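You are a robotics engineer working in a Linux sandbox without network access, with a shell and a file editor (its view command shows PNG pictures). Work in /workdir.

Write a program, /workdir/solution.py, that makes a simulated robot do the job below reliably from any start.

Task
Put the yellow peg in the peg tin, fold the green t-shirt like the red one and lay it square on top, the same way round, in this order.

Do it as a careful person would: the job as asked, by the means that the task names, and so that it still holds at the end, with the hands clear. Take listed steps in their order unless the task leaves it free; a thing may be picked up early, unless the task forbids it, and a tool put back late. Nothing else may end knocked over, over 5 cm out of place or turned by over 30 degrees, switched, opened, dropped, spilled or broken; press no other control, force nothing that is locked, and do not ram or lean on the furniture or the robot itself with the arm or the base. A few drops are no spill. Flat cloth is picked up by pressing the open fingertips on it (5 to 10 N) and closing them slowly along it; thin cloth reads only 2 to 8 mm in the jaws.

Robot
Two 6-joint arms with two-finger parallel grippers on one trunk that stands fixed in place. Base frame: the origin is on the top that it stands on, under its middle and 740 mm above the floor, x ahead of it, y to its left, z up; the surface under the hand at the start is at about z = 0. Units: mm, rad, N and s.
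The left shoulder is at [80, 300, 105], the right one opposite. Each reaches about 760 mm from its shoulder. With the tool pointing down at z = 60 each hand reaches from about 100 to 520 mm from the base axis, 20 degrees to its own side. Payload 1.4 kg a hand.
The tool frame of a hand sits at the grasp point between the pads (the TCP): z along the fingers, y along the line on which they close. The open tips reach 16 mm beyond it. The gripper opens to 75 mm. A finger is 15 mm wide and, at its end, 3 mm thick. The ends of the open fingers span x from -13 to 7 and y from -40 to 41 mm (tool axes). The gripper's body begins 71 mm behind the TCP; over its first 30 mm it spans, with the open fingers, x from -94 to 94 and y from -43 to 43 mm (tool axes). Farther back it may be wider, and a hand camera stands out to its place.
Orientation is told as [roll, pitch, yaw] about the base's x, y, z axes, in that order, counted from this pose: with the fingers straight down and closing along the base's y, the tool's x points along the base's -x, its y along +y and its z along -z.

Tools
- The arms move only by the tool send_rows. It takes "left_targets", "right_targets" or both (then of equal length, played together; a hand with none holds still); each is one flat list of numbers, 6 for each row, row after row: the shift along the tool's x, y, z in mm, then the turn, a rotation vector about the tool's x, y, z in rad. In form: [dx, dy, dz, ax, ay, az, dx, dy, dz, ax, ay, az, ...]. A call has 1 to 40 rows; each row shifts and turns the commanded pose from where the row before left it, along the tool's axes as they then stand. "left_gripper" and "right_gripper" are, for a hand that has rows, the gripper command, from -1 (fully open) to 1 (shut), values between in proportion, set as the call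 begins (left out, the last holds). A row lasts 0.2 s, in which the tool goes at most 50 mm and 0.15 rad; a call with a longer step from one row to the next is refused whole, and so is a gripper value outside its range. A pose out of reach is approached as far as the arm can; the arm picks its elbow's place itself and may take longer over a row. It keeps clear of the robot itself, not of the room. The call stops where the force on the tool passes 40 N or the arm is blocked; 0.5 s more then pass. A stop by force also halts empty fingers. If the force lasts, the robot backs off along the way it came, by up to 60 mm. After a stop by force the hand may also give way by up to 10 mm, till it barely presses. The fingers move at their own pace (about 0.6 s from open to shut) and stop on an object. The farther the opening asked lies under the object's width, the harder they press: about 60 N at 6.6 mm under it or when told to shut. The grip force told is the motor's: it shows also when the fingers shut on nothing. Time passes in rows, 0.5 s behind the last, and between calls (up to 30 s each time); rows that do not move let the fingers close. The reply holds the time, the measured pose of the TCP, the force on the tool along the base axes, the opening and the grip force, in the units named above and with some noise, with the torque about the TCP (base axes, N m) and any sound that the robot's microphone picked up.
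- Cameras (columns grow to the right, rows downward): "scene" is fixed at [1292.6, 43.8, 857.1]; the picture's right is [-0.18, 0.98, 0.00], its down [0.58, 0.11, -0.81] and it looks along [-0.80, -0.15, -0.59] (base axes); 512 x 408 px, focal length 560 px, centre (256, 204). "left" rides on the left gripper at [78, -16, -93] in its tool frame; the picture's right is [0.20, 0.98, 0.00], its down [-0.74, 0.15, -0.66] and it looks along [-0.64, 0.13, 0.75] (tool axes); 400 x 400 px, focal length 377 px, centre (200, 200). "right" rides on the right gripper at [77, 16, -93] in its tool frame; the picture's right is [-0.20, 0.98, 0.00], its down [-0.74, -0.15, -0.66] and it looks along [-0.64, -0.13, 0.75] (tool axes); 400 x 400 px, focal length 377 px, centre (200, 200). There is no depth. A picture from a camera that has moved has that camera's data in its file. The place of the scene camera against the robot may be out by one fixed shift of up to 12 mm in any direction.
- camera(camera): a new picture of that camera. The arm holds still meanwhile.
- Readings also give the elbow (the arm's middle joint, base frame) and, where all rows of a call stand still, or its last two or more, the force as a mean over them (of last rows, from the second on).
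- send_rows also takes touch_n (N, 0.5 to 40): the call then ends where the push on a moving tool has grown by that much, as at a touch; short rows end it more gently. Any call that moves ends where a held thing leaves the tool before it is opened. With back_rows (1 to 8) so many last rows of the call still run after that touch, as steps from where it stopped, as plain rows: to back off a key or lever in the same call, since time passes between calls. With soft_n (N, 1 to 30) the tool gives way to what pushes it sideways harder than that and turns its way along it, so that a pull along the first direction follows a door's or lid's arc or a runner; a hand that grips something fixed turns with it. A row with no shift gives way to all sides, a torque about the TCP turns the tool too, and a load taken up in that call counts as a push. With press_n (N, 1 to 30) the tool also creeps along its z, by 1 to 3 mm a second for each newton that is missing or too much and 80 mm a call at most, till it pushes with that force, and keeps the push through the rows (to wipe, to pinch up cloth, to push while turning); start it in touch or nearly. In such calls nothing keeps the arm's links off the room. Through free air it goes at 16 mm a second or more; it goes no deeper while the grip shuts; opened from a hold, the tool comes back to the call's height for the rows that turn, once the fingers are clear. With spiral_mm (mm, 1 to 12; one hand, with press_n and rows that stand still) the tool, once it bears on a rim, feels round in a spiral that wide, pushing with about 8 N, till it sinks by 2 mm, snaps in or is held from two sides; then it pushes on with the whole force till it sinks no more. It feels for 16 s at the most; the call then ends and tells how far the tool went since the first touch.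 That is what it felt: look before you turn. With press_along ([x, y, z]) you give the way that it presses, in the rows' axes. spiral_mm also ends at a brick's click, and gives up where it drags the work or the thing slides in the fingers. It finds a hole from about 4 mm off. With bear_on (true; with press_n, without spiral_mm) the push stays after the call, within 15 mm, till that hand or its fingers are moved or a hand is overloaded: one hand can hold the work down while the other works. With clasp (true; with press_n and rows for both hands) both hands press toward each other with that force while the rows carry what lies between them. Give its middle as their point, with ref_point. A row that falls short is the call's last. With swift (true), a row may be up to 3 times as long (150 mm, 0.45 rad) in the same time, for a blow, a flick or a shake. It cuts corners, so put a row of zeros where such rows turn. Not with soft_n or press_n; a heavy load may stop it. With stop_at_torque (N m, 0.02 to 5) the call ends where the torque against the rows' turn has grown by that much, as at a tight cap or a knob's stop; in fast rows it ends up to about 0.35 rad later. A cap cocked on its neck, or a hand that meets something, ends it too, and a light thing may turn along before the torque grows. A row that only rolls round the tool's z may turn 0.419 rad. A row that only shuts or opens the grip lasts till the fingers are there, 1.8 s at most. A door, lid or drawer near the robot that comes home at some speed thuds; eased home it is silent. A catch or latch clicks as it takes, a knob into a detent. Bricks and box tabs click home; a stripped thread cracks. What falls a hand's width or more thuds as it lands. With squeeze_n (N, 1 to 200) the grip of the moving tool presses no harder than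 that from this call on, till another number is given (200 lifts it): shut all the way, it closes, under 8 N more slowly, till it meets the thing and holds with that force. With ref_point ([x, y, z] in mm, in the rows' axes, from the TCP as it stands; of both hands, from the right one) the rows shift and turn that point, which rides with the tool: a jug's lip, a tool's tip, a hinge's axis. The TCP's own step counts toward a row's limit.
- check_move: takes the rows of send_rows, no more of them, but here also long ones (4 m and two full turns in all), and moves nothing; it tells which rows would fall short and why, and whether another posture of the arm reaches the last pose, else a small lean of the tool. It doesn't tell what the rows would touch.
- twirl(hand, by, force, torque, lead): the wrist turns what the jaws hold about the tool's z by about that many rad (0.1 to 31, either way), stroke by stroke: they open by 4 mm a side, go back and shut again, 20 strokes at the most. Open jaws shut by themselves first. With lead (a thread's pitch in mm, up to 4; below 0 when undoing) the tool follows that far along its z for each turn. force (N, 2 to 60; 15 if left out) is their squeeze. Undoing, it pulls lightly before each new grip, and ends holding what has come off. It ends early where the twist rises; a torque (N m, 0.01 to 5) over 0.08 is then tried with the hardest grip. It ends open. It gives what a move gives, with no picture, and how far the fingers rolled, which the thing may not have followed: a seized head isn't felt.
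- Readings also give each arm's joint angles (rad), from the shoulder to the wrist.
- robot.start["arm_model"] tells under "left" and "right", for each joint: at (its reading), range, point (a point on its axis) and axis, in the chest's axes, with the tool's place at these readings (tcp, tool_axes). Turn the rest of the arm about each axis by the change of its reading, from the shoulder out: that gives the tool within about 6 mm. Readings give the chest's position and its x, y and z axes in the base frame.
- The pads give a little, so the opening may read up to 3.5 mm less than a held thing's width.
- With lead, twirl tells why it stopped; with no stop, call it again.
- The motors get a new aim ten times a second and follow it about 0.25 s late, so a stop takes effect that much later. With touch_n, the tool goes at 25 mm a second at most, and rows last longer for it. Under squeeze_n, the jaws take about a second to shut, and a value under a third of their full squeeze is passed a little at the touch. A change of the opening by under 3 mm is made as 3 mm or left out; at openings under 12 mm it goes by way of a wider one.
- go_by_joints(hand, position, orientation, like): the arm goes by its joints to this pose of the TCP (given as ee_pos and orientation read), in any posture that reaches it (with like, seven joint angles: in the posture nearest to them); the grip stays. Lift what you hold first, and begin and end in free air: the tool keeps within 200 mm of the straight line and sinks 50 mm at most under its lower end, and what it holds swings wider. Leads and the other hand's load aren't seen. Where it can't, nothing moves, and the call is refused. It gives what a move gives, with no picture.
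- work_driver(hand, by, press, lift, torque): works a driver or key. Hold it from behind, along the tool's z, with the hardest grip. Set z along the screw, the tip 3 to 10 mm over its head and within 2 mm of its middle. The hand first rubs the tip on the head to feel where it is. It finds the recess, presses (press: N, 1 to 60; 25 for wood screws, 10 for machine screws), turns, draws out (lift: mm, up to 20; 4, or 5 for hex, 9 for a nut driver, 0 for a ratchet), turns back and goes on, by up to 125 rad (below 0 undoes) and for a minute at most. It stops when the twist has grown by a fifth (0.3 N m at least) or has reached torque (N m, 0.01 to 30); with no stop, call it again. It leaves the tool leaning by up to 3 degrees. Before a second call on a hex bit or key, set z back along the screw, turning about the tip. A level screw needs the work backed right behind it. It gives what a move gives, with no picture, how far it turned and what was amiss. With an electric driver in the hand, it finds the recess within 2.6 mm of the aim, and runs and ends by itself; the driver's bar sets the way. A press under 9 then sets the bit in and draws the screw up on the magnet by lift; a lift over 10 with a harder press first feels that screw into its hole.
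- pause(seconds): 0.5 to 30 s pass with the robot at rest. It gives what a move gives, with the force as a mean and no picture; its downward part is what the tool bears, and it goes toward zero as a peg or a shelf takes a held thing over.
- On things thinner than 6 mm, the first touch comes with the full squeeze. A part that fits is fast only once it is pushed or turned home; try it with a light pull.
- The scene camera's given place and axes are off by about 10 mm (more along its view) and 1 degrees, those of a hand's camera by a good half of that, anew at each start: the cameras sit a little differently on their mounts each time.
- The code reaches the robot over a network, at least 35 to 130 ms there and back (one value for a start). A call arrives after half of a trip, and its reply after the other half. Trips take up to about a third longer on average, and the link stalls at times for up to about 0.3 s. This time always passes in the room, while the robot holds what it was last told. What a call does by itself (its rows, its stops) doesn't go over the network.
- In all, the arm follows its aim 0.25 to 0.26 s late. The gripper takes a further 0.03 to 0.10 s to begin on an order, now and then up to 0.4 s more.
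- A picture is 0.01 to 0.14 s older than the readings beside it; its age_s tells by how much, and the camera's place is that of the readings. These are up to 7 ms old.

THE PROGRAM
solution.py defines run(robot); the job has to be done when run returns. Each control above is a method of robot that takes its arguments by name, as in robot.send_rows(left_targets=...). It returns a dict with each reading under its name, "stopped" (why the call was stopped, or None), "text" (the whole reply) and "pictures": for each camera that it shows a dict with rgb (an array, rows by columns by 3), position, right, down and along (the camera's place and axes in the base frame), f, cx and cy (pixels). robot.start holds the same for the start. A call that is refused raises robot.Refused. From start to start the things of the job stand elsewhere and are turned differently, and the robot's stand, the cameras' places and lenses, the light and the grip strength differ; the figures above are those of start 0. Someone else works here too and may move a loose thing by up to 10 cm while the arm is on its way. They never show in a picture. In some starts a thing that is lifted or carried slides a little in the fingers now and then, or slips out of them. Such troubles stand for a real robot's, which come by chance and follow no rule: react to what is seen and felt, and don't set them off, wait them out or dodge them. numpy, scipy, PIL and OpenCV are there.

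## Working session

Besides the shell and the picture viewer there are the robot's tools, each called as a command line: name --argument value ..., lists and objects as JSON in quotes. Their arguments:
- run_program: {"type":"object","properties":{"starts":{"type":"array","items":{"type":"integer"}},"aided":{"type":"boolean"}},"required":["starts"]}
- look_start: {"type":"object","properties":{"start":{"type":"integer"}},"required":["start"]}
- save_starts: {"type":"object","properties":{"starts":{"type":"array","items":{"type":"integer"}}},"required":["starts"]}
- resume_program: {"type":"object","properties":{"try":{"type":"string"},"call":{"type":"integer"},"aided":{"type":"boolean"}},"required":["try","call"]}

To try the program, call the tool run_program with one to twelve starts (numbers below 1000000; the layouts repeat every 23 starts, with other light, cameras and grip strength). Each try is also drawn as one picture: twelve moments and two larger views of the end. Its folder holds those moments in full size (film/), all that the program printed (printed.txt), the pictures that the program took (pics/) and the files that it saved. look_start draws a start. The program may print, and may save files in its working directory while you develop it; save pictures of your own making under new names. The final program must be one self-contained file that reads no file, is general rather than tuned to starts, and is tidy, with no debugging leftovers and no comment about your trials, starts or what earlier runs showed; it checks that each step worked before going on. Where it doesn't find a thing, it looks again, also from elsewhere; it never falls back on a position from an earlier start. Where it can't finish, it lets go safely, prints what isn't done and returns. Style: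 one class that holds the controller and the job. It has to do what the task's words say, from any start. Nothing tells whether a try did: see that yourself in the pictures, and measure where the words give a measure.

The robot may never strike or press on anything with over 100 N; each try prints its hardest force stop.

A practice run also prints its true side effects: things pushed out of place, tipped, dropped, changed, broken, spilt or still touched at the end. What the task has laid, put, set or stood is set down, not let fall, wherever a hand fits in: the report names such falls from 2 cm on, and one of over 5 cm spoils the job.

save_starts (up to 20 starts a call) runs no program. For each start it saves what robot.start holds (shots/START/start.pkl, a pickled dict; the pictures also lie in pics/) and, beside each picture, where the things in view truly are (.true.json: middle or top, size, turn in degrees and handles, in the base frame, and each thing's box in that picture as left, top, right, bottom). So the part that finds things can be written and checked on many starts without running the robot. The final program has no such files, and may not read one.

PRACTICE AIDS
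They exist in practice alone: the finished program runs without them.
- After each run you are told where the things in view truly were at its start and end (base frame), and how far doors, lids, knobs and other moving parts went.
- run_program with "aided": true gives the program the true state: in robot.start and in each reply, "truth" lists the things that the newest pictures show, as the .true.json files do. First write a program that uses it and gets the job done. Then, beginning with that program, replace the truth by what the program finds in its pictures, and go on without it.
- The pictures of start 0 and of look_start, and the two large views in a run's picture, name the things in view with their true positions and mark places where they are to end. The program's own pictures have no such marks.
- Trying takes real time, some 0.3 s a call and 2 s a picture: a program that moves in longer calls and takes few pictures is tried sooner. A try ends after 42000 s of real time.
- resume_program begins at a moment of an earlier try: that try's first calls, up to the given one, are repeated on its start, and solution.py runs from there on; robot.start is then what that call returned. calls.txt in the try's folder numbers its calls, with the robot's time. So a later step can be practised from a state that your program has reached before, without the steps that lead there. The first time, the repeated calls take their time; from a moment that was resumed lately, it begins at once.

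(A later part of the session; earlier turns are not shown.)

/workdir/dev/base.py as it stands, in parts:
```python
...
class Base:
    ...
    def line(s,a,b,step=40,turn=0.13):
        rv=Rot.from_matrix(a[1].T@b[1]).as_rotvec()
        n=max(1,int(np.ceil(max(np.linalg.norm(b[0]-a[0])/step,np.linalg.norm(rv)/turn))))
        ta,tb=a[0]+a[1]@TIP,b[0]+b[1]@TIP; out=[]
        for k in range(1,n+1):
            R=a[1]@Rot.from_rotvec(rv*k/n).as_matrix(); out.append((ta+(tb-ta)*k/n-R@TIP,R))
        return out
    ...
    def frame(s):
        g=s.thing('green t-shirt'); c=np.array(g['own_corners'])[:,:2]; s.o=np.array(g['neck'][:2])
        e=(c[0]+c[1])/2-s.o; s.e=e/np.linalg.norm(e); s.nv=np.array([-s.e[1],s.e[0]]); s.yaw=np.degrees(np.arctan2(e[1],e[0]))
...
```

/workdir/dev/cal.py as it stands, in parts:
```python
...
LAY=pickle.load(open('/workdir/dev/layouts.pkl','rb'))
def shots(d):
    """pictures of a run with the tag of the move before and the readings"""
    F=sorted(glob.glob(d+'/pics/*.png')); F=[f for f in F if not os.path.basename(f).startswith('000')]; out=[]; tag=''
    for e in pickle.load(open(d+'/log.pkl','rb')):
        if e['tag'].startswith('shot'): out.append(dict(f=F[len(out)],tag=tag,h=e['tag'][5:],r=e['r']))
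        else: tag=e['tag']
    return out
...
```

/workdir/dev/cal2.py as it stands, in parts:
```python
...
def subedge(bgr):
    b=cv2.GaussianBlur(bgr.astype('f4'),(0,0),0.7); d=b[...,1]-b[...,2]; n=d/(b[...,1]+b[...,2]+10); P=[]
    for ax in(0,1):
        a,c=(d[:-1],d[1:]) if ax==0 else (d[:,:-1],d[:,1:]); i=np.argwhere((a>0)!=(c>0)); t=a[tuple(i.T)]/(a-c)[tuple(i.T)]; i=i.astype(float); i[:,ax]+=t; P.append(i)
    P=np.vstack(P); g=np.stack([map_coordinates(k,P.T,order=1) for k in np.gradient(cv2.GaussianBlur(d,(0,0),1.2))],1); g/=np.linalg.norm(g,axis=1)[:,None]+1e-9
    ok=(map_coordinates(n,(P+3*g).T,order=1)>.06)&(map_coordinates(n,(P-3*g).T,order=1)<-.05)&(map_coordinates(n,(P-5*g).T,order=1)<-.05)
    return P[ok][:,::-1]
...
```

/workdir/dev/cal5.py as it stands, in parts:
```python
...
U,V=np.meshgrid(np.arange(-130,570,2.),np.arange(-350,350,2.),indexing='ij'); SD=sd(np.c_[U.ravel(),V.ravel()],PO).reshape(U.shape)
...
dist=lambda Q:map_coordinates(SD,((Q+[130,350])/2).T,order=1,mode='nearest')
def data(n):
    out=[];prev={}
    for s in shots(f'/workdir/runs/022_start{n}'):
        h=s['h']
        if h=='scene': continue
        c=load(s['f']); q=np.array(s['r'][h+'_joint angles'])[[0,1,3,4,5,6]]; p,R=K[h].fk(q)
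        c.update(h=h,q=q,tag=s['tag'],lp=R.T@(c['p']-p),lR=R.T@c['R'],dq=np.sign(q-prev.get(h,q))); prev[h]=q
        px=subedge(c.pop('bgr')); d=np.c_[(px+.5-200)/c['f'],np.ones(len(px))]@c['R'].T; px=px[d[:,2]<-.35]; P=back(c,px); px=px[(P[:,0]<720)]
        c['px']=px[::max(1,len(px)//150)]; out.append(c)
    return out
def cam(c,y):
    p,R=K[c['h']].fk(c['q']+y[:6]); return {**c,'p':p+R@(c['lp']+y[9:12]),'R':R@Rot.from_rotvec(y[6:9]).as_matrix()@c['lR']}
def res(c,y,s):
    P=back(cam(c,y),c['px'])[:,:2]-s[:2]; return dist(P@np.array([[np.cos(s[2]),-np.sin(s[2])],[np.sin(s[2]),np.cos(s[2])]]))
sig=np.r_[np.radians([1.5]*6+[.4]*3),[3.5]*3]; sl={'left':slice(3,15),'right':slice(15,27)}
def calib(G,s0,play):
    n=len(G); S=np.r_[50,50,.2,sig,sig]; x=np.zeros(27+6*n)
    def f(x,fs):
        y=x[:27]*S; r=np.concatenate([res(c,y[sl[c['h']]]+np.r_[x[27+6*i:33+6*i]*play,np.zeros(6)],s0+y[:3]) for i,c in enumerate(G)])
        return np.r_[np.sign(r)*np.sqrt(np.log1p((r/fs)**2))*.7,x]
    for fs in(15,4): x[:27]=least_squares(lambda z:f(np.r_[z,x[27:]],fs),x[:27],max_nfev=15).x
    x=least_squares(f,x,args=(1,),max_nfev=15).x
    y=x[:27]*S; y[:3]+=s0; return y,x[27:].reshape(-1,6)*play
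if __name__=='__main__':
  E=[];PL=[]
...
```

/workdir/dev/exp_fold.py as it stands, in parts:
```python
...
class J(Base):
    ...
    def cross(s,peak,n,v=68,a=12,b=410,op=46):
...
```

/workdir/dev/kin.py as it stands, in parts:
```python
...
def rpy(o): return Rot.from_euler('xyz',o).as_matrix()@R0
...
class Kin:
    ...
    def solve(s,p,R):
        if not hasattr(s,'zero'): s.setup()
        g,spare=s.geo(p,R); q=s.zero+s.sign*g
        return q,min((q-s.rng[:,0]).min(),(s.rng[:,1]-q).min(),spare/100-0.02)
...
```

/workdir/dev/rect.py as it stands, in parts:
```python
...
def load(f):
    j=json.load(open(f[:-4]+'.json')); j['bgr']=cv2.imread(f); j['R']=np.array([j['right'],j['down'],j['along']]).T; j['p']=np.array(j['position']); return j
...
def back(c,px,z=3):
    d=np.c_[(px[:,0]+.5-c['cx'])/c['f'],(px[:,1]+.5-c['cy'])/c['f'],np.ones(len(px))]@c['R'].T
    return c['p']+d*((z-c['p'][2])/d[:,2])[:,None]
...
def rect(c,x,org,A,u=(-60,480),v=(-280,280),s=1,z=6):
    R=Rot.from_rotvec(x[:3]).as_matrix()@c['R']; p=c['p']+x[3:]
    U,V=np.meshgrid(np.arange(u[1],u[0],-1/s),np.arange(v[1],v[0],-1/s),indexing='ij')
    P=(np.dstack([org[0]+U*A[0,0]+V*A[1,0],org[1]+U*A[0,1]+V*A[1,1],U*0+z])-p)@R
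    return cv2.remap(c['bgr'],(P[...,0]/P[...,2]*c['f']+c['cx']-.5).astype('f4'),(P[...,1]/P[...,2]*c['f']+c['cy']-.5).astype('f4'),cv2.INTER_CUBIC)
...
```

View /workdir/view/t.png

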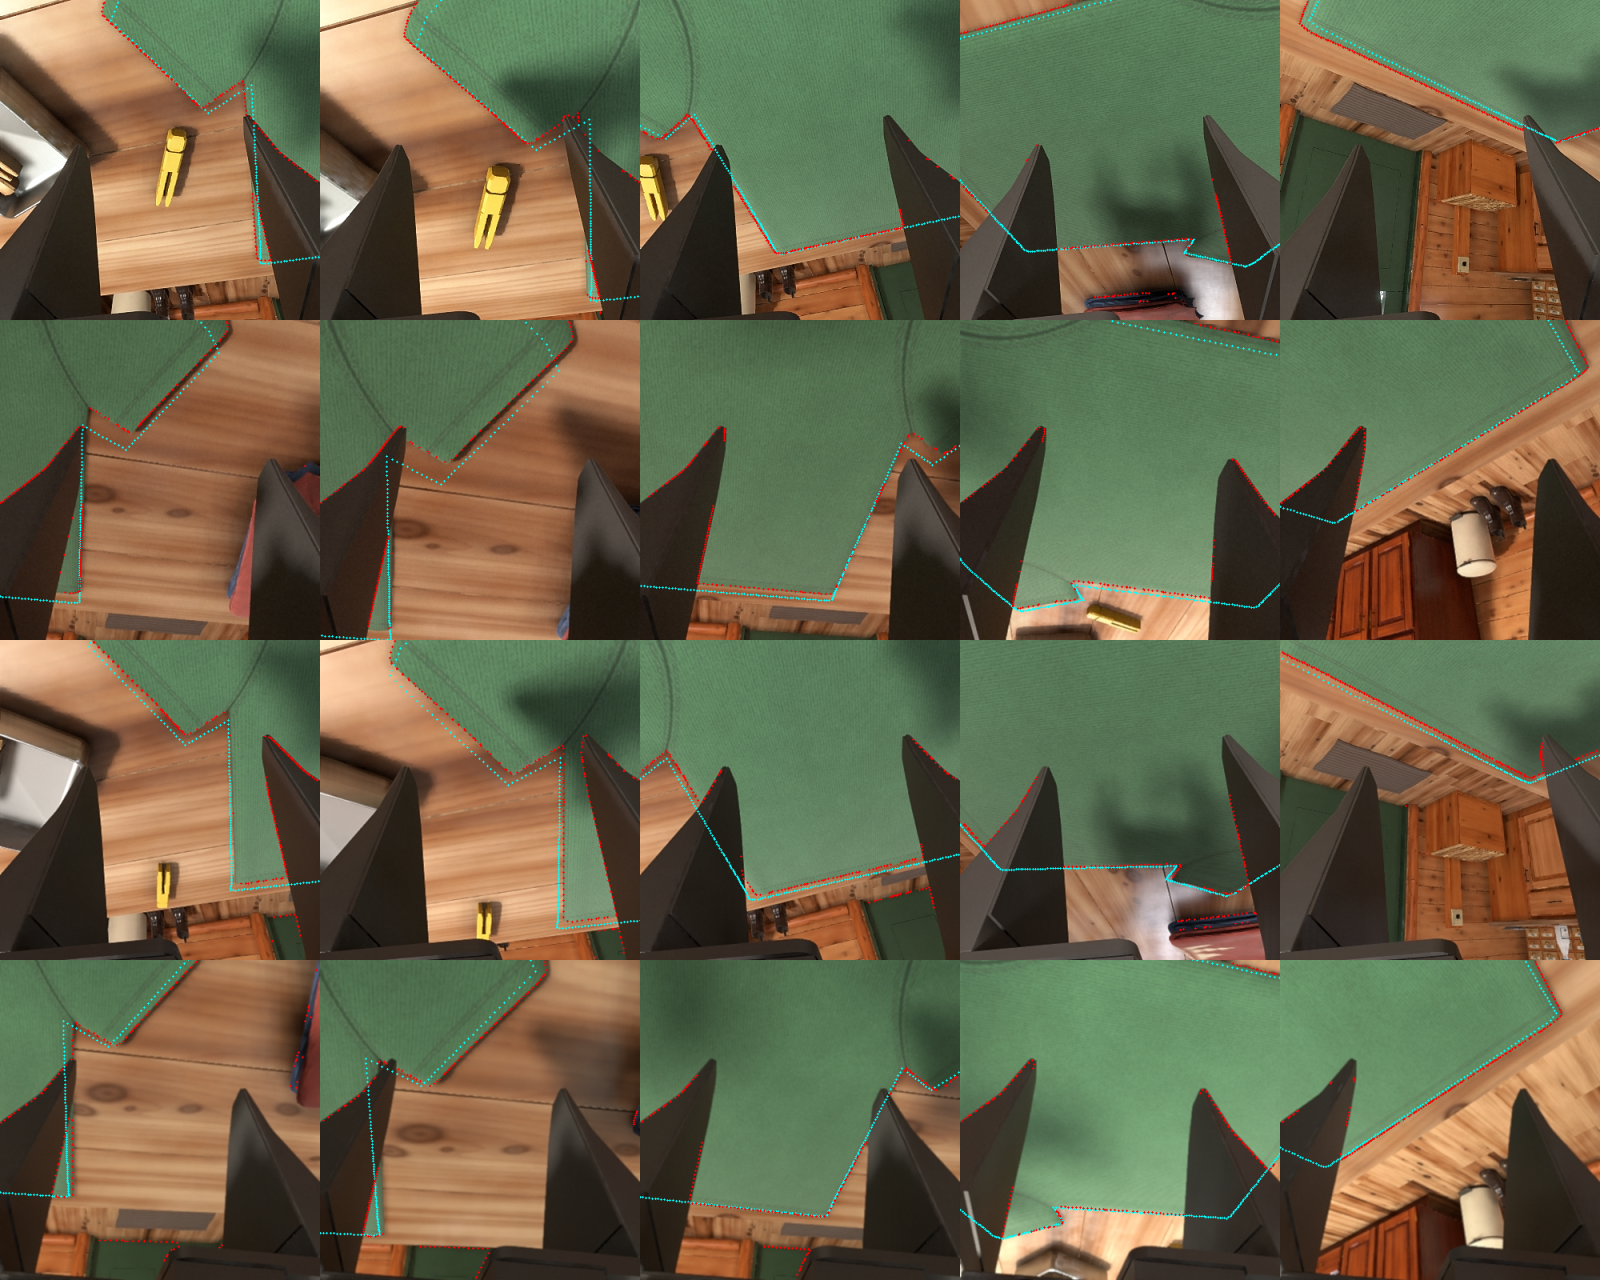

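```bash
cd /workdir/dev; cat > /tmp/o.py <<'E'
import sys; sys.path.insert(0,'/workdir/dev')
from cal import *
out=[]
for h in('left','right'):
    acc=np.zeros((400,400)); ds=sorted(glob.glob('/workdir/runs/022_*'))
    for d in ds:
        S=[s for s in shots(d) if s['h']==h]; I=np.array([cv2.imread(s['f']) for s in S]).astype('f4'); ch=(I[...,2]-I[...,1])/(I[...,2]+I[...,1]+10)
        m=cv2.medianBlur((np.percentile(abs(ch),60,axis=0)<.09).astype('u1'),5); acc+=m; c=load(S[0]['f']); r=S[0]['r']; R=rpy(r[h+'_orientation']); p=np.array(r[h+'_ee_pos'])
        tips=[]
        for a,b in((0,200),(200,400)):
            ys,xs=np.nonzero(m[100:,a:b]); y=ys.min(); tips.append((int(xs[ys<=y+1].mean()+a),int(y+100)))
        Q=(np.array([p+R@[-3,sg*39,16] for sg in(-1,1)])-c['p'])@c['R']
        print(h,tips,(Q[:,:2]/Q[:,2:]*c['f']+200).round().ravel(),round(c['f']),(R.T@(c['p']-p)).round())
    out.append((acc/len(ds)*255).astype('u1'))
im=cv2.cvtColor(np.hstack([out[0][:,::-1],out[1]]),cv2.COLOR_GRAY2BGR); im=cv2.resize(im,None,fx=2,fy=2)
for k in range(0,1600,100): cv2.line(im,(k,0),(k,800),(0,0,255)); cv2.line(im,(0,k),(1600,k),(0,0,255))
cv2.imwrite('/workdir/view/t.png',im)
E
python3 /tmp/o.py
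```

```text
left [(101, 135), (338, 177)] [ 89. 154. 300. 189.] 377 [ 77. -16. -94.]
left [(92, 122), (313, 164)] [ 88. 153. 300. 188.] 377 [ 77. -16. -94.]
left [(83, 139), (287, 177)] [ 89. 155. 301. 190.] 377 [ 77. -16. -93.]
left [(86, 135), (310, 181)] [ 89. 156. 301. 191.] 377 [ 78. -16. -93.]
left [(111, 145), (316, 183)] [ 88. 153. 300. 188.] 377 [ 77. -16. -93.]
left [(77, 127), (307, 166)] [ 90. 155. 301. 190.] 377 [ 77. -16. -93.]
left [(88, 125), (304, 163)] [ 89. 152. 300. 188.] 377 [ 77. -16. -94.]
left [(87, 126), (316, 165)] [ 90. 155. 301. 189.] 377 [ 78. -16. -94.]
left [(62, 141), (294, 180)] [ 86. 154. 298. 189.] 377 [ 77. -15. -94.]
left [(65, 139), (302, 181)] [ 88. 155. 299. 189.] 377 [ 77. -16. -94.]
left [(83, 124), (303, 166)] [ 87. 155. 299. 190.] 377 [ 78. -16. -93.]
left [(107, 123), (332, 164)] [ 88. 153. 300. 188.] 377 [ 77. -16. -93.]
right [(97, 182), (309, 145)] [101. 188. 313. 154.] 377 [ 77.  16. -93.]
right [(97, 183), (308, 144)] [ 99. 187. 310. 152.] 377 [ 77.  16. -94.]
right [(112, 175), (331, 133)] [ 97. 189. 307. 155.] 377 [ 78.  17. -94.]
right [(79, 176), (313, 135)] [ 99. 191. 310. 156.] 377 [ 78.  17. -93.]
right [(88, 191), (313, 129)] [ 99. 187. 310. 152.] 377 [ 77.  16. -94.]
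right [(58, 178), (306, 125)] [100. 191. 311. 156.] 377 [ 78.  16. -93.]
right [(106, 161), (333, 120)] [ 98. 186. 310. 151.] 377 [ 77.  16. -94.]
right [(93, 172), (320, 133)] [101. 188. 313. 153.] 377 [ 77.  16. -94.]
right [(78, 189), (297, 151)] [ 99. 188. 310. 154.] 377 [ 77.  17. -94.]
right [(86, 169), (303, 131)] [101. 187. 312. 153.] 377 [ 77.  16. -94.]
right [(93, 194), (313, 157)] [100. 189. 311. 154.] 377 [ 78.  16. -94.]
right [(101, 194), (303, 161)] [101. 188. 312. 153.] 377 [ 77.  16. -94.]
```

View /workdir/view/t.png

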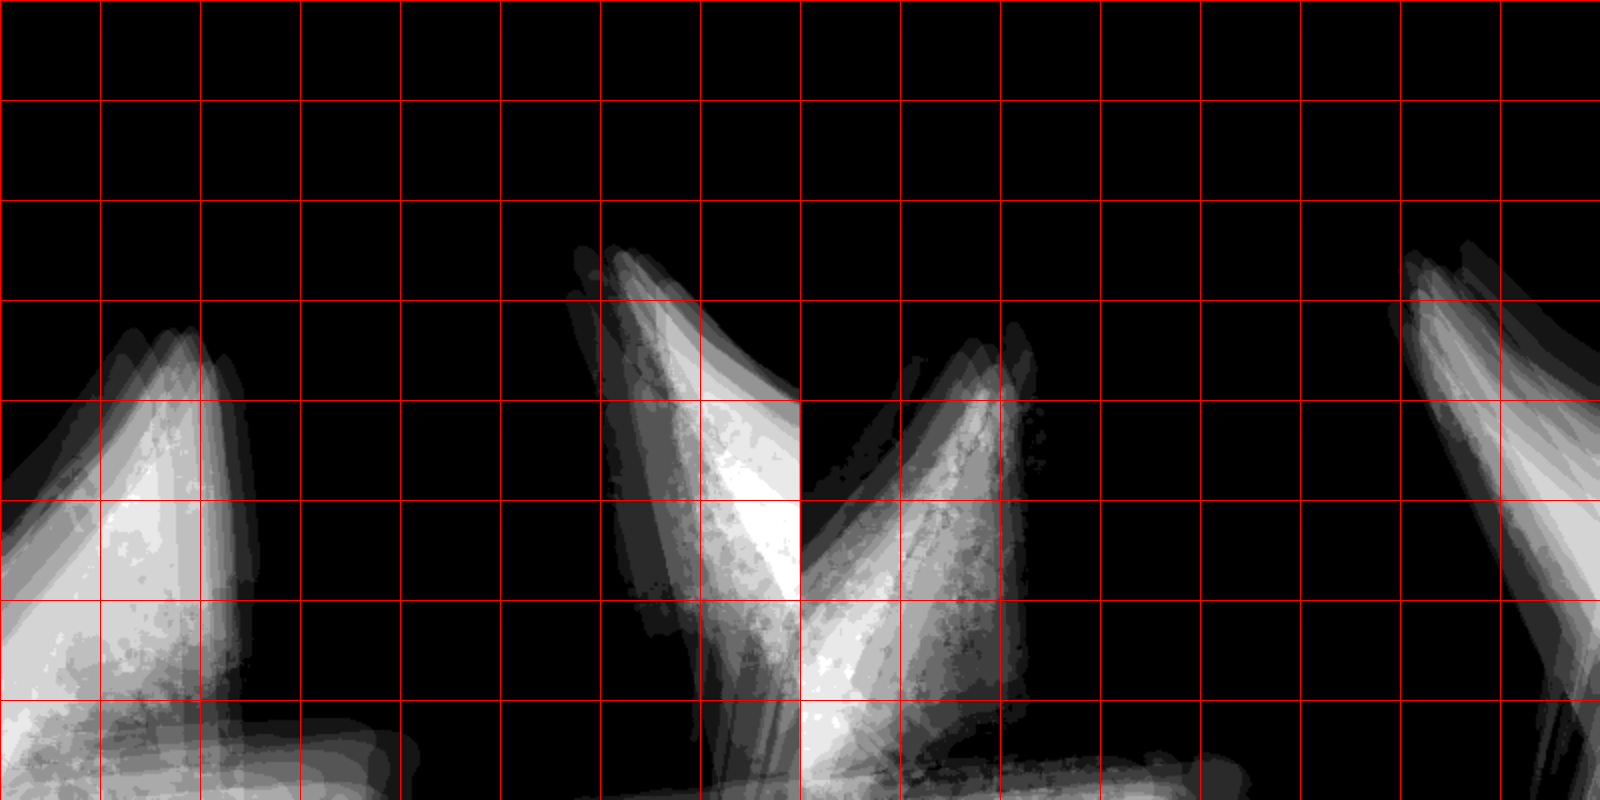

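```bash
cd /workdir/dev; python3 - <<'E'
s=open('cal5.py').read()
s=s.replace("def data(n):","""FM=np.zeros((400,400),'u1'); cv2.fillPoly(FM,[np.array([(0,232),(55,170),(60,155),(112,152),(124,190),(134,280),(130,352),(215,360),(228,400),(0,400)]),np.array([(278,118),(338,114),(400,168),(400,400),(345,400),(343,325),(312,315),(298,220),(278,155)])],1)
FM={'right':FM,'left':FM[:,::-1]}
def tips(bgr):
    b=cv2.GaussianBlur(bgr.astype('f4'),(0,0),1); n=(b[...,1]-b[...,2])/(b[...,1]+b[...,2]+10); g=np.median(n[90:200,130:270]); out=[]
    for a,e in((45,130),(270,355)):
        m=cv2.morphologyEx((n[105:230,a:e]<g*.5).astype('u1'),cv2.MORPH_OPEN,np.ones((3,3))); ys,xs=np.nonzero(m); y=ys.min(); out.append((xs[ys<=y+2].mean()+a+.5,y+105.))
    return np.array(out)
def data(n):""")
s=s.replace("px=subedge(c.pop('bgr'));","c['tips']=tips(c['bgr']) if s['tag']=='across' else None; px=subedge(c.pop('bgr')); px=px[FM[h][px[:,1].astype(int),px[:,0].astype(int)]==0];")
s=s[:s.index("if __name__")]+'''def tipres(c,y,T):
    R=Rot.from_rotvec(y[6:9]).as_matrix()@c['lR']; Q=(T-c['lp']-y[9:12])@R; return Q[:,:2]/Q[:,2:]*c['f']+200-c['tips']
if __name__=='__main__':
  E=[];PL=[];TR=[]; T=np.array([[2,-39,16.],[2,39,16]])
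  for d in sorted(glob.glob('/workdir/runs/022_*')):
    n=int(d.split('start')[1]); A=data(n); o,F=frame(LAY[n%23]['green t-shirt']); s=np.r_[o,np.arctan2(F[0,1],F[0,0])]; t=time.time()
    G=[c for c in A if c['tag'] in sys.argv[1].split(',') and len(c['px'])>20]
    y,pl=calib(G,s+[15,-15,.03],np.radians([.2]*6)); PL+=[np.r_[p,c['dq']] for p,c in zip(pl,G)]
    tr=np.concatenate([tipres(c,y[sl[c['h']]],T).ravel() for c in A if c['tag']=='across']); TR.append(tr)
    print(n,(y[:2]-o).round(1),np.degrees(y[2]-s[2]).round(1),[float(np.percentile(abs(res(c,y[sl[c['h']]],y[:3])),60).round(1)) for c in A if c['tag'][:3] in('sle','hem','mid','top') and len(c['px'])>20],tr.round(),round(time.time()-t,1)); E.append(y)
  print(np.median(TR,0).round(1),np.std(TR,0).round(1))
  PL=np.array(PL); print('play',np.degrees(PL[:,:6]).std(0).round(2),np.degrees((PL[:,:6]*PL[:,6:]).mean(0)).round(2))
'''
open('cal5.py','w').write(s)
E
OMP_NUM_THREADS=1 python3 cal5.py top1,top-1,near1,near-1,sleeve,sleeve2,mid,across,hem
```

```text
299 [-5.7  4.4] 1.2 [0.4, 0.5, 2.1, 9.4, 1.3, 0.9, 1.8, 2.1, 2.0, 9.4, 0.7, 3.4] [-5.  9. -0.  8.  5.  5. -1.  5.] 7.0
300 [5.5 4.6] 1.3 [1.0, 1.3, 1.9, 3.2, 0.9, 0.9, 61.5, 1.3, 2.0, 3.1, 1.4, 3.7] [-2. 10. -2. 11.  0.  6.  1.  4.] 6.8
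301 [2.2 1.7] 1.4 [0.8, 0.9, 1.3, 0.5, 3.0, 1.0, 0.7, 0.5, 2.1, 1.2, 0.7, 2.1] [-2. 12. -3. 13.  1. 12.  3. 10.] 5.9
303 [8.5 0.6] -0.8 [0.6, 0.6, 2.0, 1.4, 1.5, 2.8, 1.3, 1.7, 2.1, 1.9, 1.3, 1.6] [ 3.  5. -2.  5.  0. 11. -5.  8.] 6.5
304 [0.6 3.2] 1.9 [0.7, 0.8, 1.3, 1.4, 2.6, 1.5, 1.5, 1.2, 0.4, 2.6, 1.0, 1.2] [ 5.  3. -0.  5. -0.  9.  0.  7.] 7.7
305 [6.5 1.3] 0.7 [0.4, 1.2, 3.7, 4.9, 0.6, 1.9, 87.8, 1.3, 1.8, 5.5, 2.1, 2.3] [10.  5. -3.  7.  2.  4. -1.  6.] 7.2
308 [15.3 -0.4] 0.1 [0.7, 2.0, 2.6, 1.0, 3.3, 3.2, 2.2, 2.1, 4.0, 1.6, 2.1, 1.5] [ 2.  8. -2.  8.  3.  9.  4. 10.] 7.4
309 [4.1 2.6] 0.4 [1.1, 0.9, 1.9, 2.7, 1.0, 1.2, 1.1, 0.8, 1.0, 2.0, 1.7, 1.9] [ 1.  7. -2.  8.  3.  3.  0.  4.] 6.9
312 [ 1.  -2.5] 2.1 [0.6, 1.6, 1.8, 4.5, 3.8, 5.3, 0.7, 0.7, 2.3, 0.3, 1.3, 1.1] [ 2.  1. -1.  3.  3.  7. -4.  7.] 6.2
316 [-10.    3.7] -0.1 [1.1, 1.4, 1.2, 3.3, 2.5, 2.3, 0.9, 0.7, 1.0, 2.5, 1.9, 3.2] [-1.  6. -5.  5.  2.  4.  0.  3.] 7.5
319 [ 3.  -0.1] -0.7 [0.8, 0.8, 4.1, 1.4, 0.6, 2.1, 1.7, 1.7, 1.7, 0.5, 1.0, 1.3] [-3. 10. -2. 11.  3. 12. -0. 10.] 6.4
321 [-6.1  1. ] 2.9 [1.4, 2.3, 0.7, 3.5, 4.4, 3.5, 1.1, 1.1, 0.7, 2.7, 1.5, 1.4] [ 0.  2. -2.  2. -0.  4. -2.  2.] 6.4
[ 0.8  6.2 -1.9  7.5  1.9  6.5  0.1  6.4] [3.9 3.4 1.3 3.3 1.6 3.2 2.5 2.7]
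play [0.16 0.15 0.1  0.13 0.1  0.14] [-0.09  0.02 -0.01  0.   -0.01  0.06]
```

```bash
cd /workdir/dev; cat > cal6.py <<'E'
from cal5 import *
def tau(h,q):
    p,R,P,A=K[h].fk(q,True); pts=[(P[1]+P[2])/2,(P[2]+P[3])/2,P[4],P[5],p-R[:,2]*95+R[:,0]*10]; ms=[1.2,1,.4,.4,.8]
    return np.array([sum(m*np.cross(x-P[j],[0,0,-9.81e-3])@A[j] for x,m,o in zip(pts,ms,[1,2,3,4,5]) if o>=j) for j in range(6)])
if not os.path.exists('lin.pkl'):
  LIN=[]
  for d in sorted(glob.glob('/workdir/runs/022_*')):
    n=int(d.split('start')[1]); A=data(n); o,F=frame(LAY[n%23]['green t-shirt']); s=np.r_[o,np.arctan2(F[0,1],F[0,0])]
    G=[c for c in A if c['tag'][:3] in 'top,nea,sle,mid,acr,hem,bot' and len(c['px'])>20]
    y,pl=calib(G,s,np.radians([.3]*6))
    for c,p in zip(G,pl):
        z=y[sl[c['h']]]+np.r_[p,np.zeros(6)]; r=res(c,z,y[:3]); ok=abs(r)<1.5
        if ok.sum()<30: continue
        J=np.stack([(res(c,z+e,y[:3])-r)/e.sum() for e in np.diag(sig*.01)],1)[ok]; Js=np.stack([(res(c,z,y[:3]+e)-r)/e.sum() for e in np.diag([.1,.1,1e-4])],1)[ok]
        LIN.append(dict(n=n,h=c['h'],tag=c['tag'],q=c['q'],dq=c['dq'],J=J,b=J@z-r[ok]-Js@(s-y[:3])))
  pickle.dump(LIN,open('lin.pkl','wb'))
LIN=pickle.load(open('lin.pkl','rb'))
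for l in LIN: l['tau']=tau(l['h'],l['q'])
keys=sorted({(l['n'],l['h']) for l in LIN})
def fit(feat,name):
    m=len(feat(LIN[0])); A=[];b=[]
    for l in LIN:
        a=np.zeros((len(l['b']),6*m+12*len(keys))); k=keys.index((l['n'],l['h'])); a[:,6*m+12*k:6*m+12*k+12]=l['J']*sig
        for i,f in enumerate(feat(l)): a[:,6*i:6*i+6]=l['J'][:,:6]*f*np.radians(1)
        A.append(a); b.append(l['b'])
    N=sum(a.T@a for a in A)*.02+np.eye(A[0].shape[1]); x=np.linalg.solve(N,sum(a.T@v for a,v in zip(A,b))*.02)
    r=[np.sqrt(np.mean((a@x-v)**2)) for a,v in zip(A,b)]; print(name,'rms',np.mean(r).round(2),{t:float(np.mean([v for v,l in zip(r,LIN) if l['tag'][:3]==t]).round(1)) for t in('top','sle','mid','acr','hem','bot')})
    print(x[:6*m].reshape(m,6).round(2)); Y=x[6*m:].reshape(-1,12)*sig; print(' sd',np.degrees(Y[:,:9]).std(0).round(2),Y[:,9:].std(0).round(1)); return Y
one=np.ones(6)
fit(lambda l:[one],'const')
fit(lambda l:[one,l['tau']],'sag')
fit(lambda l:[one,l['dq']],'dir')
Y=fit(lambda l:[one,l['tau'],l['dq']],'sag+dir')
fit(lambda l:[one,l['tau'],l['dq'],np.tanh(l['tau']/.1)],'sag+dir+sign')
print(np.corrcoef(Y[:,:6].T).round(1))
E
OMP_NUM_THREADS=2 python3 cal6.py
```

```text
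const rms 1.81 {'top': 1.6, 'sle': 1.7, 'mid': 2.0, 'acr': 2.5, 'hem': 1.4, 'bot': 1.7}
[[ 0.32  0.04  0.2   0.16  0.34 -0.44]]
 sd [0.72 0.79 1.87 3.16 1.17 1.37 0.42 0.36 0.16] [ 6.8  3.8 11. ]
sag rms 1.66 {'top': 1.6, 'sle': 1.6, 'mid': 1.6, 'acr': 2.2, 'hem': 1.2, 'bot': 1.6}
[[ 0.25 -0.84  0.51  0.58  0.31 -0.46]
 [ 0.    0.06 -0.1   0.09  0.62 -0.95]]
 sd [0.73 0.79 1.9  3.17 1.17 1.35 0.38 0.33 0.16] [ 6.8  3.9 10.8]
dir rms 1.62 {'top': 1.6, 'sle': 1.4, 'mid': 1.4, 'acr': 2.2, 'hem': 1.2, 'bot': 1.6}
[[ 0.23  0.17  0.38 -0.16  0.3  -0.43]
 [-0.19 -0.03  0.01  0.04 -0.07  0.13]]
 sd [0.72 0.7  1.74 3.08 1.18 1.38 0.37 0.34 0.16] [ 7.   4.  10.8]
sag+dir rms 1.56 {'top': 1.6, 'sle': 1.5, 'mid': 1.4, 'acr': 2.1, 'hem': 1.2, 'bot': 1.6}
[[ 0.18 -0.51  0.83  0.09  0.27 -0.47]
 [ 0.    0.05 -0.1   0.    0.16 -0.85]
 [-0.16 -0.03  0.02  0.04 -0.05  0.09]]
 sd [0.73 0.72 1.78 3.09 1.17 1.37 0.36 0.33 0.16] [ 7.1  4.  10.6]
sag+dir+sign rms 1.52 {'top': 1.5, 'sle': 1.4, 'mid': 1.3, 'acr': 2.0, 'hem': 1.2, 'bot': 1.7}
[[ 0.2  -0.59  0.42  0.17  0.3  -0.35]
 [ 0.    0.03 -0.09 -0.17  0.4   1.62]
 [-0.19 -0.03  0.01  0.02 -0.07  0.03]
 [ 0.    0.17  0.42  0.11 -0.13 -0.51]]
 sd [0.73 0.76 1.79 3.11 1.18 1.37 0.36 0.31 0.17] [ 7.1  4.  10.7]
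[[ 1.  -0.4  0.8 -0.8  0.7  0. ]
 [-0.4  1.  -0.7  0.5 -0.2  0.2]
 [ 0.8 -0.7  1.  -1.   0.2 -0. ]
 [-0.8  0.5 -1.   1.  -0.2  0. ]
 [ 0.7 -0.2  0.2 -0.2  1.   0.3]
 [ 0.   0.2 -0.   0.   0.3  1. ]]
```

```bash
cd /workdir/dev; rm lin.pkl; python3 - <<'E'
s=open('cal6.py').read()
s=s.replace("LIN.append(dict(","Jb=np.stack([(res({**c,'base':e},z,y[:3])-r)/e.sum() for e in np.diag([.1]*3+[1e-4]*2)],1)[ok]\n        LIN.append(dict(Jb=Jb,")
s=s[:s.index('def fit')]+'''def fit(feat,name,sb,shared=False,show=False):
    m=len(feat(LIN[0])); A=[];b=[]
    for l in LIN:
        a=np.zeros((len(l['b']),6*m+17*len(keys))); k=keys.index((l['n'],l['h'])); a[:,6*m+17*k:6*m+17*k+12]=l['J']*sig
        k=k//2*2 if shared else k; a[:,6*m+17*k+12:6*m+17*k+17]=l['Jb']*sb
        for i,f in enumerate(feat(l)): a[:,6*i:6*i+6]=l['J'][:,:6]*f*np.radians(1)
        A.append(a); b.append(l['b'])
    N=sum(a.T@a for a in A)*.02+np.eye(A[0].shape[1]); x=np.linalg.solve(N,sum(a.T@v for a,v in zip(A,b))*.02)
    r=[np.sqrt(np.mean((a@x-v)**2)) for a,v in zip(A,b)]; print(name,'rms',np.mean(r).round(2),{t:float(np.mean([v for v,l in zip(r,LIN) if l['tag'][:3]==t]).round(1)) for t in('top','sle','mid','acr','hem','bot')})
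    Y=x[6*m:].reshape(-1,17)*np.r_[sig,sb]; Y[:,:9]=np.degrees(Y[:,:9]); Y[:,15:]=np.degrees(Y[:,15:]); print(' sd',Y.std(0).round(1))
    if show: print(x[:6*m].reshape(m,6).round(2)); print(Y[:,[0,1,2,3,4,5,12,13,14]].round(1))
one=np.ones(6)
fit(lambda l:[one],'shift',np.r_[10,10,10,0,0])
fit(lambda l:[one],'shift shared',np.r_[10,10,10,0,0],True)
fit(lambda l:[one],'shift+tilt',np.r_[10,10,10,.02,.02])
fit(lambda l:[one,l['tau']],'sag',np.r_[10,10,10,0,0])
fit(lambda l:[one,l['tau'],l['dq']],'sag+dir',np.r_[10,10,10,0,0],show=True)
'''
open('cal6.py','w').write(s)
s=open('cal5.py').read()
s=s.replace("p,R=K[c['h']].fk(c['q']+y[:6]); return","p,R=K[c['h']].fk(c['q']+y[:6])\n    if 'base' in c: e=c['base']; r=Rot.from_rotvec([e[3],e[4],0]).as_matrix(); o=K[c['h']].pt[0]; p=o+r@(p-o)+e[:3]; R=r@R\n    return")
open('cal5.py','w').write(s)
E
OMP_NUM_THREADS=2 python3 cal6.py
```

```text
shift rms 1.27 {'top': 1.1, 'sle': 1.0, 'mid': 1.7, 'acr': 1.6, 'hem': 0.9, 'bot': 1.6}
 sd [0.4 0.6 0.8 2.3 1.2 1.5 0.4 0.3 0.1 4.9 3.8 3.1 9.1 2.4 4.7 0.  0. ]
shift shared rms 1.5 {'top': 1.4, 'sle': 1.3, 'mid': 1.8, 'acr': 2.0, 'hem': 1.1, 'bot': 1.6}
 sd [0.7 0.6 1.4 2.8 1.2 1.5 0.4 0.3 0.1 6.3 3.6 6.8 4.8 1.6 2.8 0.  0. ]
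shift+tilt rms 1.12 {'top': 1.0, 'sle': 0.9, 'mid': 1.4, 'acr': 1.4, 'hem': 0.9, 'bot': 1.3}
 sd [0.4 0.7 0.8 2.3 1.2 1.5 0.4 0.3 0.1 4.9 3.5 3.7 9.1 2.2 3.2 0.3 0.4]
sag rms 1.04 {'top': 1.0, 'sle': 0.8, 'mid': 1.3, 'acr': 1.5, 'hem': 0.8, 'bot': 1.2}
 sd [0.4 0.5 0.7 2.3 1.2 1.5 0.4 0.3 0.1 4.8 3.8 3.1 9.4 2.3 4.7 0.  0. ]
sag+dir rms 0.9 {'top': 0.9, 'sle': 0.7, 'mid': 1.0, 'acr': 1.2, 'hem': 0.6, 'bot': 1.3}
 sd [0.3 0.5 0.6 2.3 1.2 1.5 0.3 0.3 0.1 5.  3.7 3.2 9.4 2.3 4.8 0.  0. ]
[[ 0.11 -0.56  0.53  0.58  0.26 -0.58]
 [ 0.    0.06 -0.13 -0.03  0.26 -0.42]
 [-0.13 -0.04  0.01 -0.   -0.05  0.19]]
[[  0.1   0.6  -1.5   4.5  -0.6  -0.9  15.5  -0.2 -12.9]
 [  0.    0.4  -1.1   1.9  -0.1   2.5   5.8  -1.5  -8.2]
 [  0.6  -0.4  -0.1   1.1   1.7  -0.1   4.7  -2.   -7.7]
 [ -0.4   0.4  -1.2  -1.   -1.4   0.9  -8.9  -2.8  -4.7]
 [ -0.5  -0.3  -0.2   2.6  -0.6   1.2   8.6  -0.4  -2.5]
 [ -0.5  -0.3   0.2  -1.2  -1.4  -2.1  -4.3  -0.6  -2.1]
 [ -0.1  -0.3   0.2  -2.    0.7   1.2  -7.9  -3.1  -2.6]
 [ -0.5   0.1   0.7  -0.   -1.8  -1.7   1.8   0.7   0.6]
 [ -0.2  -0.8   0.3   1.7  -1.2  -2.1   7.4  -0.   -5.1]
 [ -0.    0.5  -0.6  -2.3  -1.   -3.3 -10.8  -1.3   2.3]
 [  0.4   0.2  -0.2  -0.1   0.5  -0.4  -2.4   0.1   0.6]
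 [  0.5   0.1   0.2  -2.7   0.7   0.7 -10.    0.3  -0.6]
 [  0.2  -0.4  -0.1  -2.5   0.8   0.9 -11.8   0.1  -1.8]
 [ -0.4   0.6   0.5  -3.   -0.6  -1.7  -8.3   1.3   4.9]
 [  0.   -0.7   0.5  -0.1   0.7  -0.7   0.3  -2.9  -5.5]
 [  0.3   0.2   0.2  -1.   -0.1  -0.4  -2.1  -1.6   0.6]
 [ -0.4  -0.7   0.8   0.9  -2.    2.    5.8   4.3  -4.7]
 [  0.5   0.4   0.2  -2.9   2.4  -0.  -13.3   3.1   3.5]
 [ -0.2  -0.6   0.1   3.5   1.   -1.4  14.1  -5.6 -10.6]
 [  0.3   0.2   0.8   2.9   0.7   2.7  14.1  -2.6   1.3]
 [  0.2  -0.7   0.5  -0.6   0.9   0.8  -1.9  -2.7  -1.5]
 [  0.4  -0.1   0.6   1.7   1.4  -0.1   8.    3.5  -1.7]
 [ -0.3  -0.6   0.3   3.2  -1.3   0.6  14.4   1.5  -6.9]
 [  0.3   0.8   0.1  -3.5   1.2   0.2 -15.1  -1.6   8.1]]
```

```bash
cd /workdir/dev; cat > cal7.py <<'E'
from cal5 import *
sig=np.r_[np.radians([.5,.5,.6,2.3,1.3,1.5]+[.4]*3),[3.5]*3,[3.]*3]; sl={'left':slice(3,18),'right':slice(18,33)}
QR={h:K[h].solve(np.array([400,300*g,100.]),R0)[0] for h,g in(('left',1),('right',-1))}
def true(h,q,y):
    p,R=K[h].fk(q+y[:6]); return p-K[h].fk(QR[h]+y[:6])[0]+K[h].fk(QR[h])[0]+y[12:],R
def cam(c,y):
    p,R=true(c['h'],c['q'],y); return {**c,'p':p+R@(c['lp']+y[9:12]),'R':R@Rot.from_rotvec(y[6:9]).as_matrix()@c['lR']}
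def res(c,y,s):
    P=back(cam(c,y),c['px'])[:,:2]-s[:2]; return dist(P@np.array([[np.cos(s[2]),-np.sin(s[2])],[np.sin(s[2]),np.cos(s[2])]]))
def calib(G,s0,fix=False,w=.25):
    S=np.r_[np.array([50,50,.2])*(.01 if fix else 1),sig,sig]; x=np.zeros(33)
    def f(x,fs):
        y=x*S; r=np.concatenate([res(c,y[sl[c['h']]],s0+y[:3]) for c in G])
        return np.r_[np.sign(r)*np.sqrt(np.log1p((r/fs)**2))*w*(2 if fs>5 else 1),x]
    for fs in(20,6,2): x=least_squares(f,x,args=(fs,),max_nfev=12).x
    y=x*S; y[:3]+=s0; return y
if __name__=='__main__':
  DD={}
  for d in sorted(glob.glob('/workdir/runs/022_*')):
    n=int(d.split('start')[1]); A=[c for c in data(n) if len(c['px'])>20]; o,F=frame(LAY[n%23]['green t-shirt']); s=np.r_[o,np.arctan2(F[0,1],F[0,0])]
    DD[n]=A,s,calib([c for c in A if c['tag'][:3] in 'top,nea,sle,mid,acr,hem,bot'],s,True,.5)
  print('shift sd',np.std([[v[2][15:18],v[2][30:]] for v in DD.values()],(0,1)).round(1),np.mean([[v[2][15:18],v[2][30:]] for v in DD.values()],0).round(1))
  W=[('left',[280,330,3],0),('left',[260,100,3],0),('right',[280,-130,3],0),('right',[260,100,3],0),('left',[520,120,3],-90),('right',[520,0,3],90),('left',[440,560,50],0),('right',[500,-250,8],0)]
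  WQ=[(h,K[h].solve(np.array(p,float),Rot.from_euler('zy',[a,-15],degrees=True).as_matrix()@R0)[0]) for h,p,a in W]
  loc=lambda p,s:np.r_[Rot.from_rotvec([0,0,-s[2]]).apply(p-[s[0],s[1],0])]
  print('raw tip error',np.round([np.sqrt(np.mean([(true(h,q,v[2][sl[h]])[0]-K[h].fk(q)[0])**2 for v in DD.values()],0)) for h,q in WQ],1).tolist())
  for use in sys.argv[1:]:
    E=[];T=[];V=[]
    for n,(A,s,y0) in DD.items():
        G=[c for c in A if c['h'][0]+c['tag'] in use.split(',') or c['tag'] in use.split(',')]; y=calib(G,s+[15,-15,.03]); E.append(np.r_[y[:2]-s[:2],np.degrees(y[2]-s[2])])
        T.append([loc(true(h,q,y[sl[h]])[0],y)-loc(true(h,q,y0[sl[h]])[0],y0) for h,q in WQ]); V.append([np.percentile(abs(res(c,y[sl[c['h']]],y[:3])),60) for c in A if c['tag'] in('sleeve2','both','near1')])
    print(use,'pose rms',np.sqrt(np.mean(np.square(E),0)).round(1),'tip rms',np.sqrt(np.mean(np.square(T),(0,1))).round(1),'max',np.abs(T).max((0,1)).round(1),'val',np.median(np.concatenate(V)).round(1))
E
time OMP_NUM_THREADS=1 python3 cal7.py top1,top-1 top1,top-1,sleeve top1,top-1,sleeve,across top1,top-1,sleeve,mid,across,hem rtop-1,ltop-1,sleeve,across,both
```

```text
shift sd [1.7 1.3 2.6] [[-2.7 -0.7  1.1]
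 [-0.6 -0.8 -1. ]]
raw tip error [[2.7, 2.1, 3.9], [3.1, 6.2, 3.8], [3.1, 5.5, 3.6], [5.9, 7.7, 3.3], [2.9, 3.9, 4.8], [3.8, 5.1, 4.1], [3.4, 6.0, 4.0], [2.5, 1.5, 3.5]]
top1,top-1 pose rms [5.5 3.5 0.4] tip rms [4.4 4.5 2.7] max [10.1  9.   7.8] val 2.1
top1,top-1,sleeve pose rms [2.6 1.6 0.3] tip rms [2.3 2.2 2.7] max [6.5 5.7 8.7] val 1.2
top1,top-1,sleeve,across pose rms [3.1 2.6 0.3] tip rms [1.9 1.8 2.2] max [5.8 5.4 6.9] val 1.3
top1,top-1,sleeve,mid,across,hem pose rms [3.4 2.2 0.3] tip rms [1.9 1.4 2. ] max [6.  4.4 5.3] val 1.4
rtop-1,ltop-1,sleeve,across,both pose rms [3.6 2.1 0.4] tip rms [2.4 3.  1.9] max [6.8 8.7 6.2] val 1.4
real	3m11.963s
user	3m7.112s
sys	0m0.550s
```

```bash
cd /workdir/dev; cat > prep.py <<'E'
from cal7 import *
OUT={}
for d in sorted(glob.glob('/workdir/runs/022_*')):
    n=int(d.split('start')[1]); A=data(n); o,F=frame(LAY[n%23]['green t-shirt']); s=np.r_[o,np.arctan2(F[0,1],F[0,0])]
    y=calib([c for c in A if c['tag'] in('top1','top-1','sleeve','across') and len(c['px'])>20],s); S=[x for x in shots(d) if x['h']!='scene']
    OUT[n]={c['h'][0]+c['tag']:{**cam(c,y[sl[c['h']]]),'file':x['f']} for c,x in zip(A,S)}; OUT[n]['y']=y
pickle.dump(OUT,open('prep.pkl','wb'))
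E
OMP_NUM_THREADS=1 python3 prep.py; cat > /tmp/o.py <<'E'
import sys; sys.path.insert(0,'/workdir/dev')
from cal import *
O=pickle.load(open('/workdir/dev/prep.pkl','rb')); rows=[[],[],[],[],[]]
for n,V in O.items():
    L=LAY[n%23]
    for row,(tag,name,z,hw,sc) in zip(rows,(('rpeg','peg tin',35,80,1),('rpeg+','peg tin',35,80,1),('rpeg','yellow peg',12,80,1),('lpile-1','folded red t-shirt',40,160,.5),('lpile1','folded red t-shirt',40,160,.5))):
        t=L[name]; a=np.radians(t['yaw']-90); c={**V[tag],'bgr':cv2.imread(V[tag]['file'])}
        row.append(rect(c,np.zeros(6),t['centre'],np.array([[np.cos(a),np.sin(a)],[-np.sin(a),np.cos(a)]]),(-hw,hw),(-hw,hw),sc,z))
cv2.imwrite('/workdir/view/t.png',np.vstack([np.hstack(r) for r in rows])); print(L['peg tin'],L['yellow peg'])
E
python3 /tmp/o.py
```

```text
{'name': 'peg tin', 'centre': [262.0, -186.0, 18.0], 'size': [110.0, 135.0, 35.0], 'yaw': 66.0, 'tilt': 0, 'foot_top_z': [0.0, 35.0]} {'name': 'yellow peg', 'centre': [464.0, -291.0, 8.0], 'size': [90.0, 16.0, 16.0], 'yaw': -58.0, 'tilt': 0, 'foot_top_z': [0.0, 16.0]}
```

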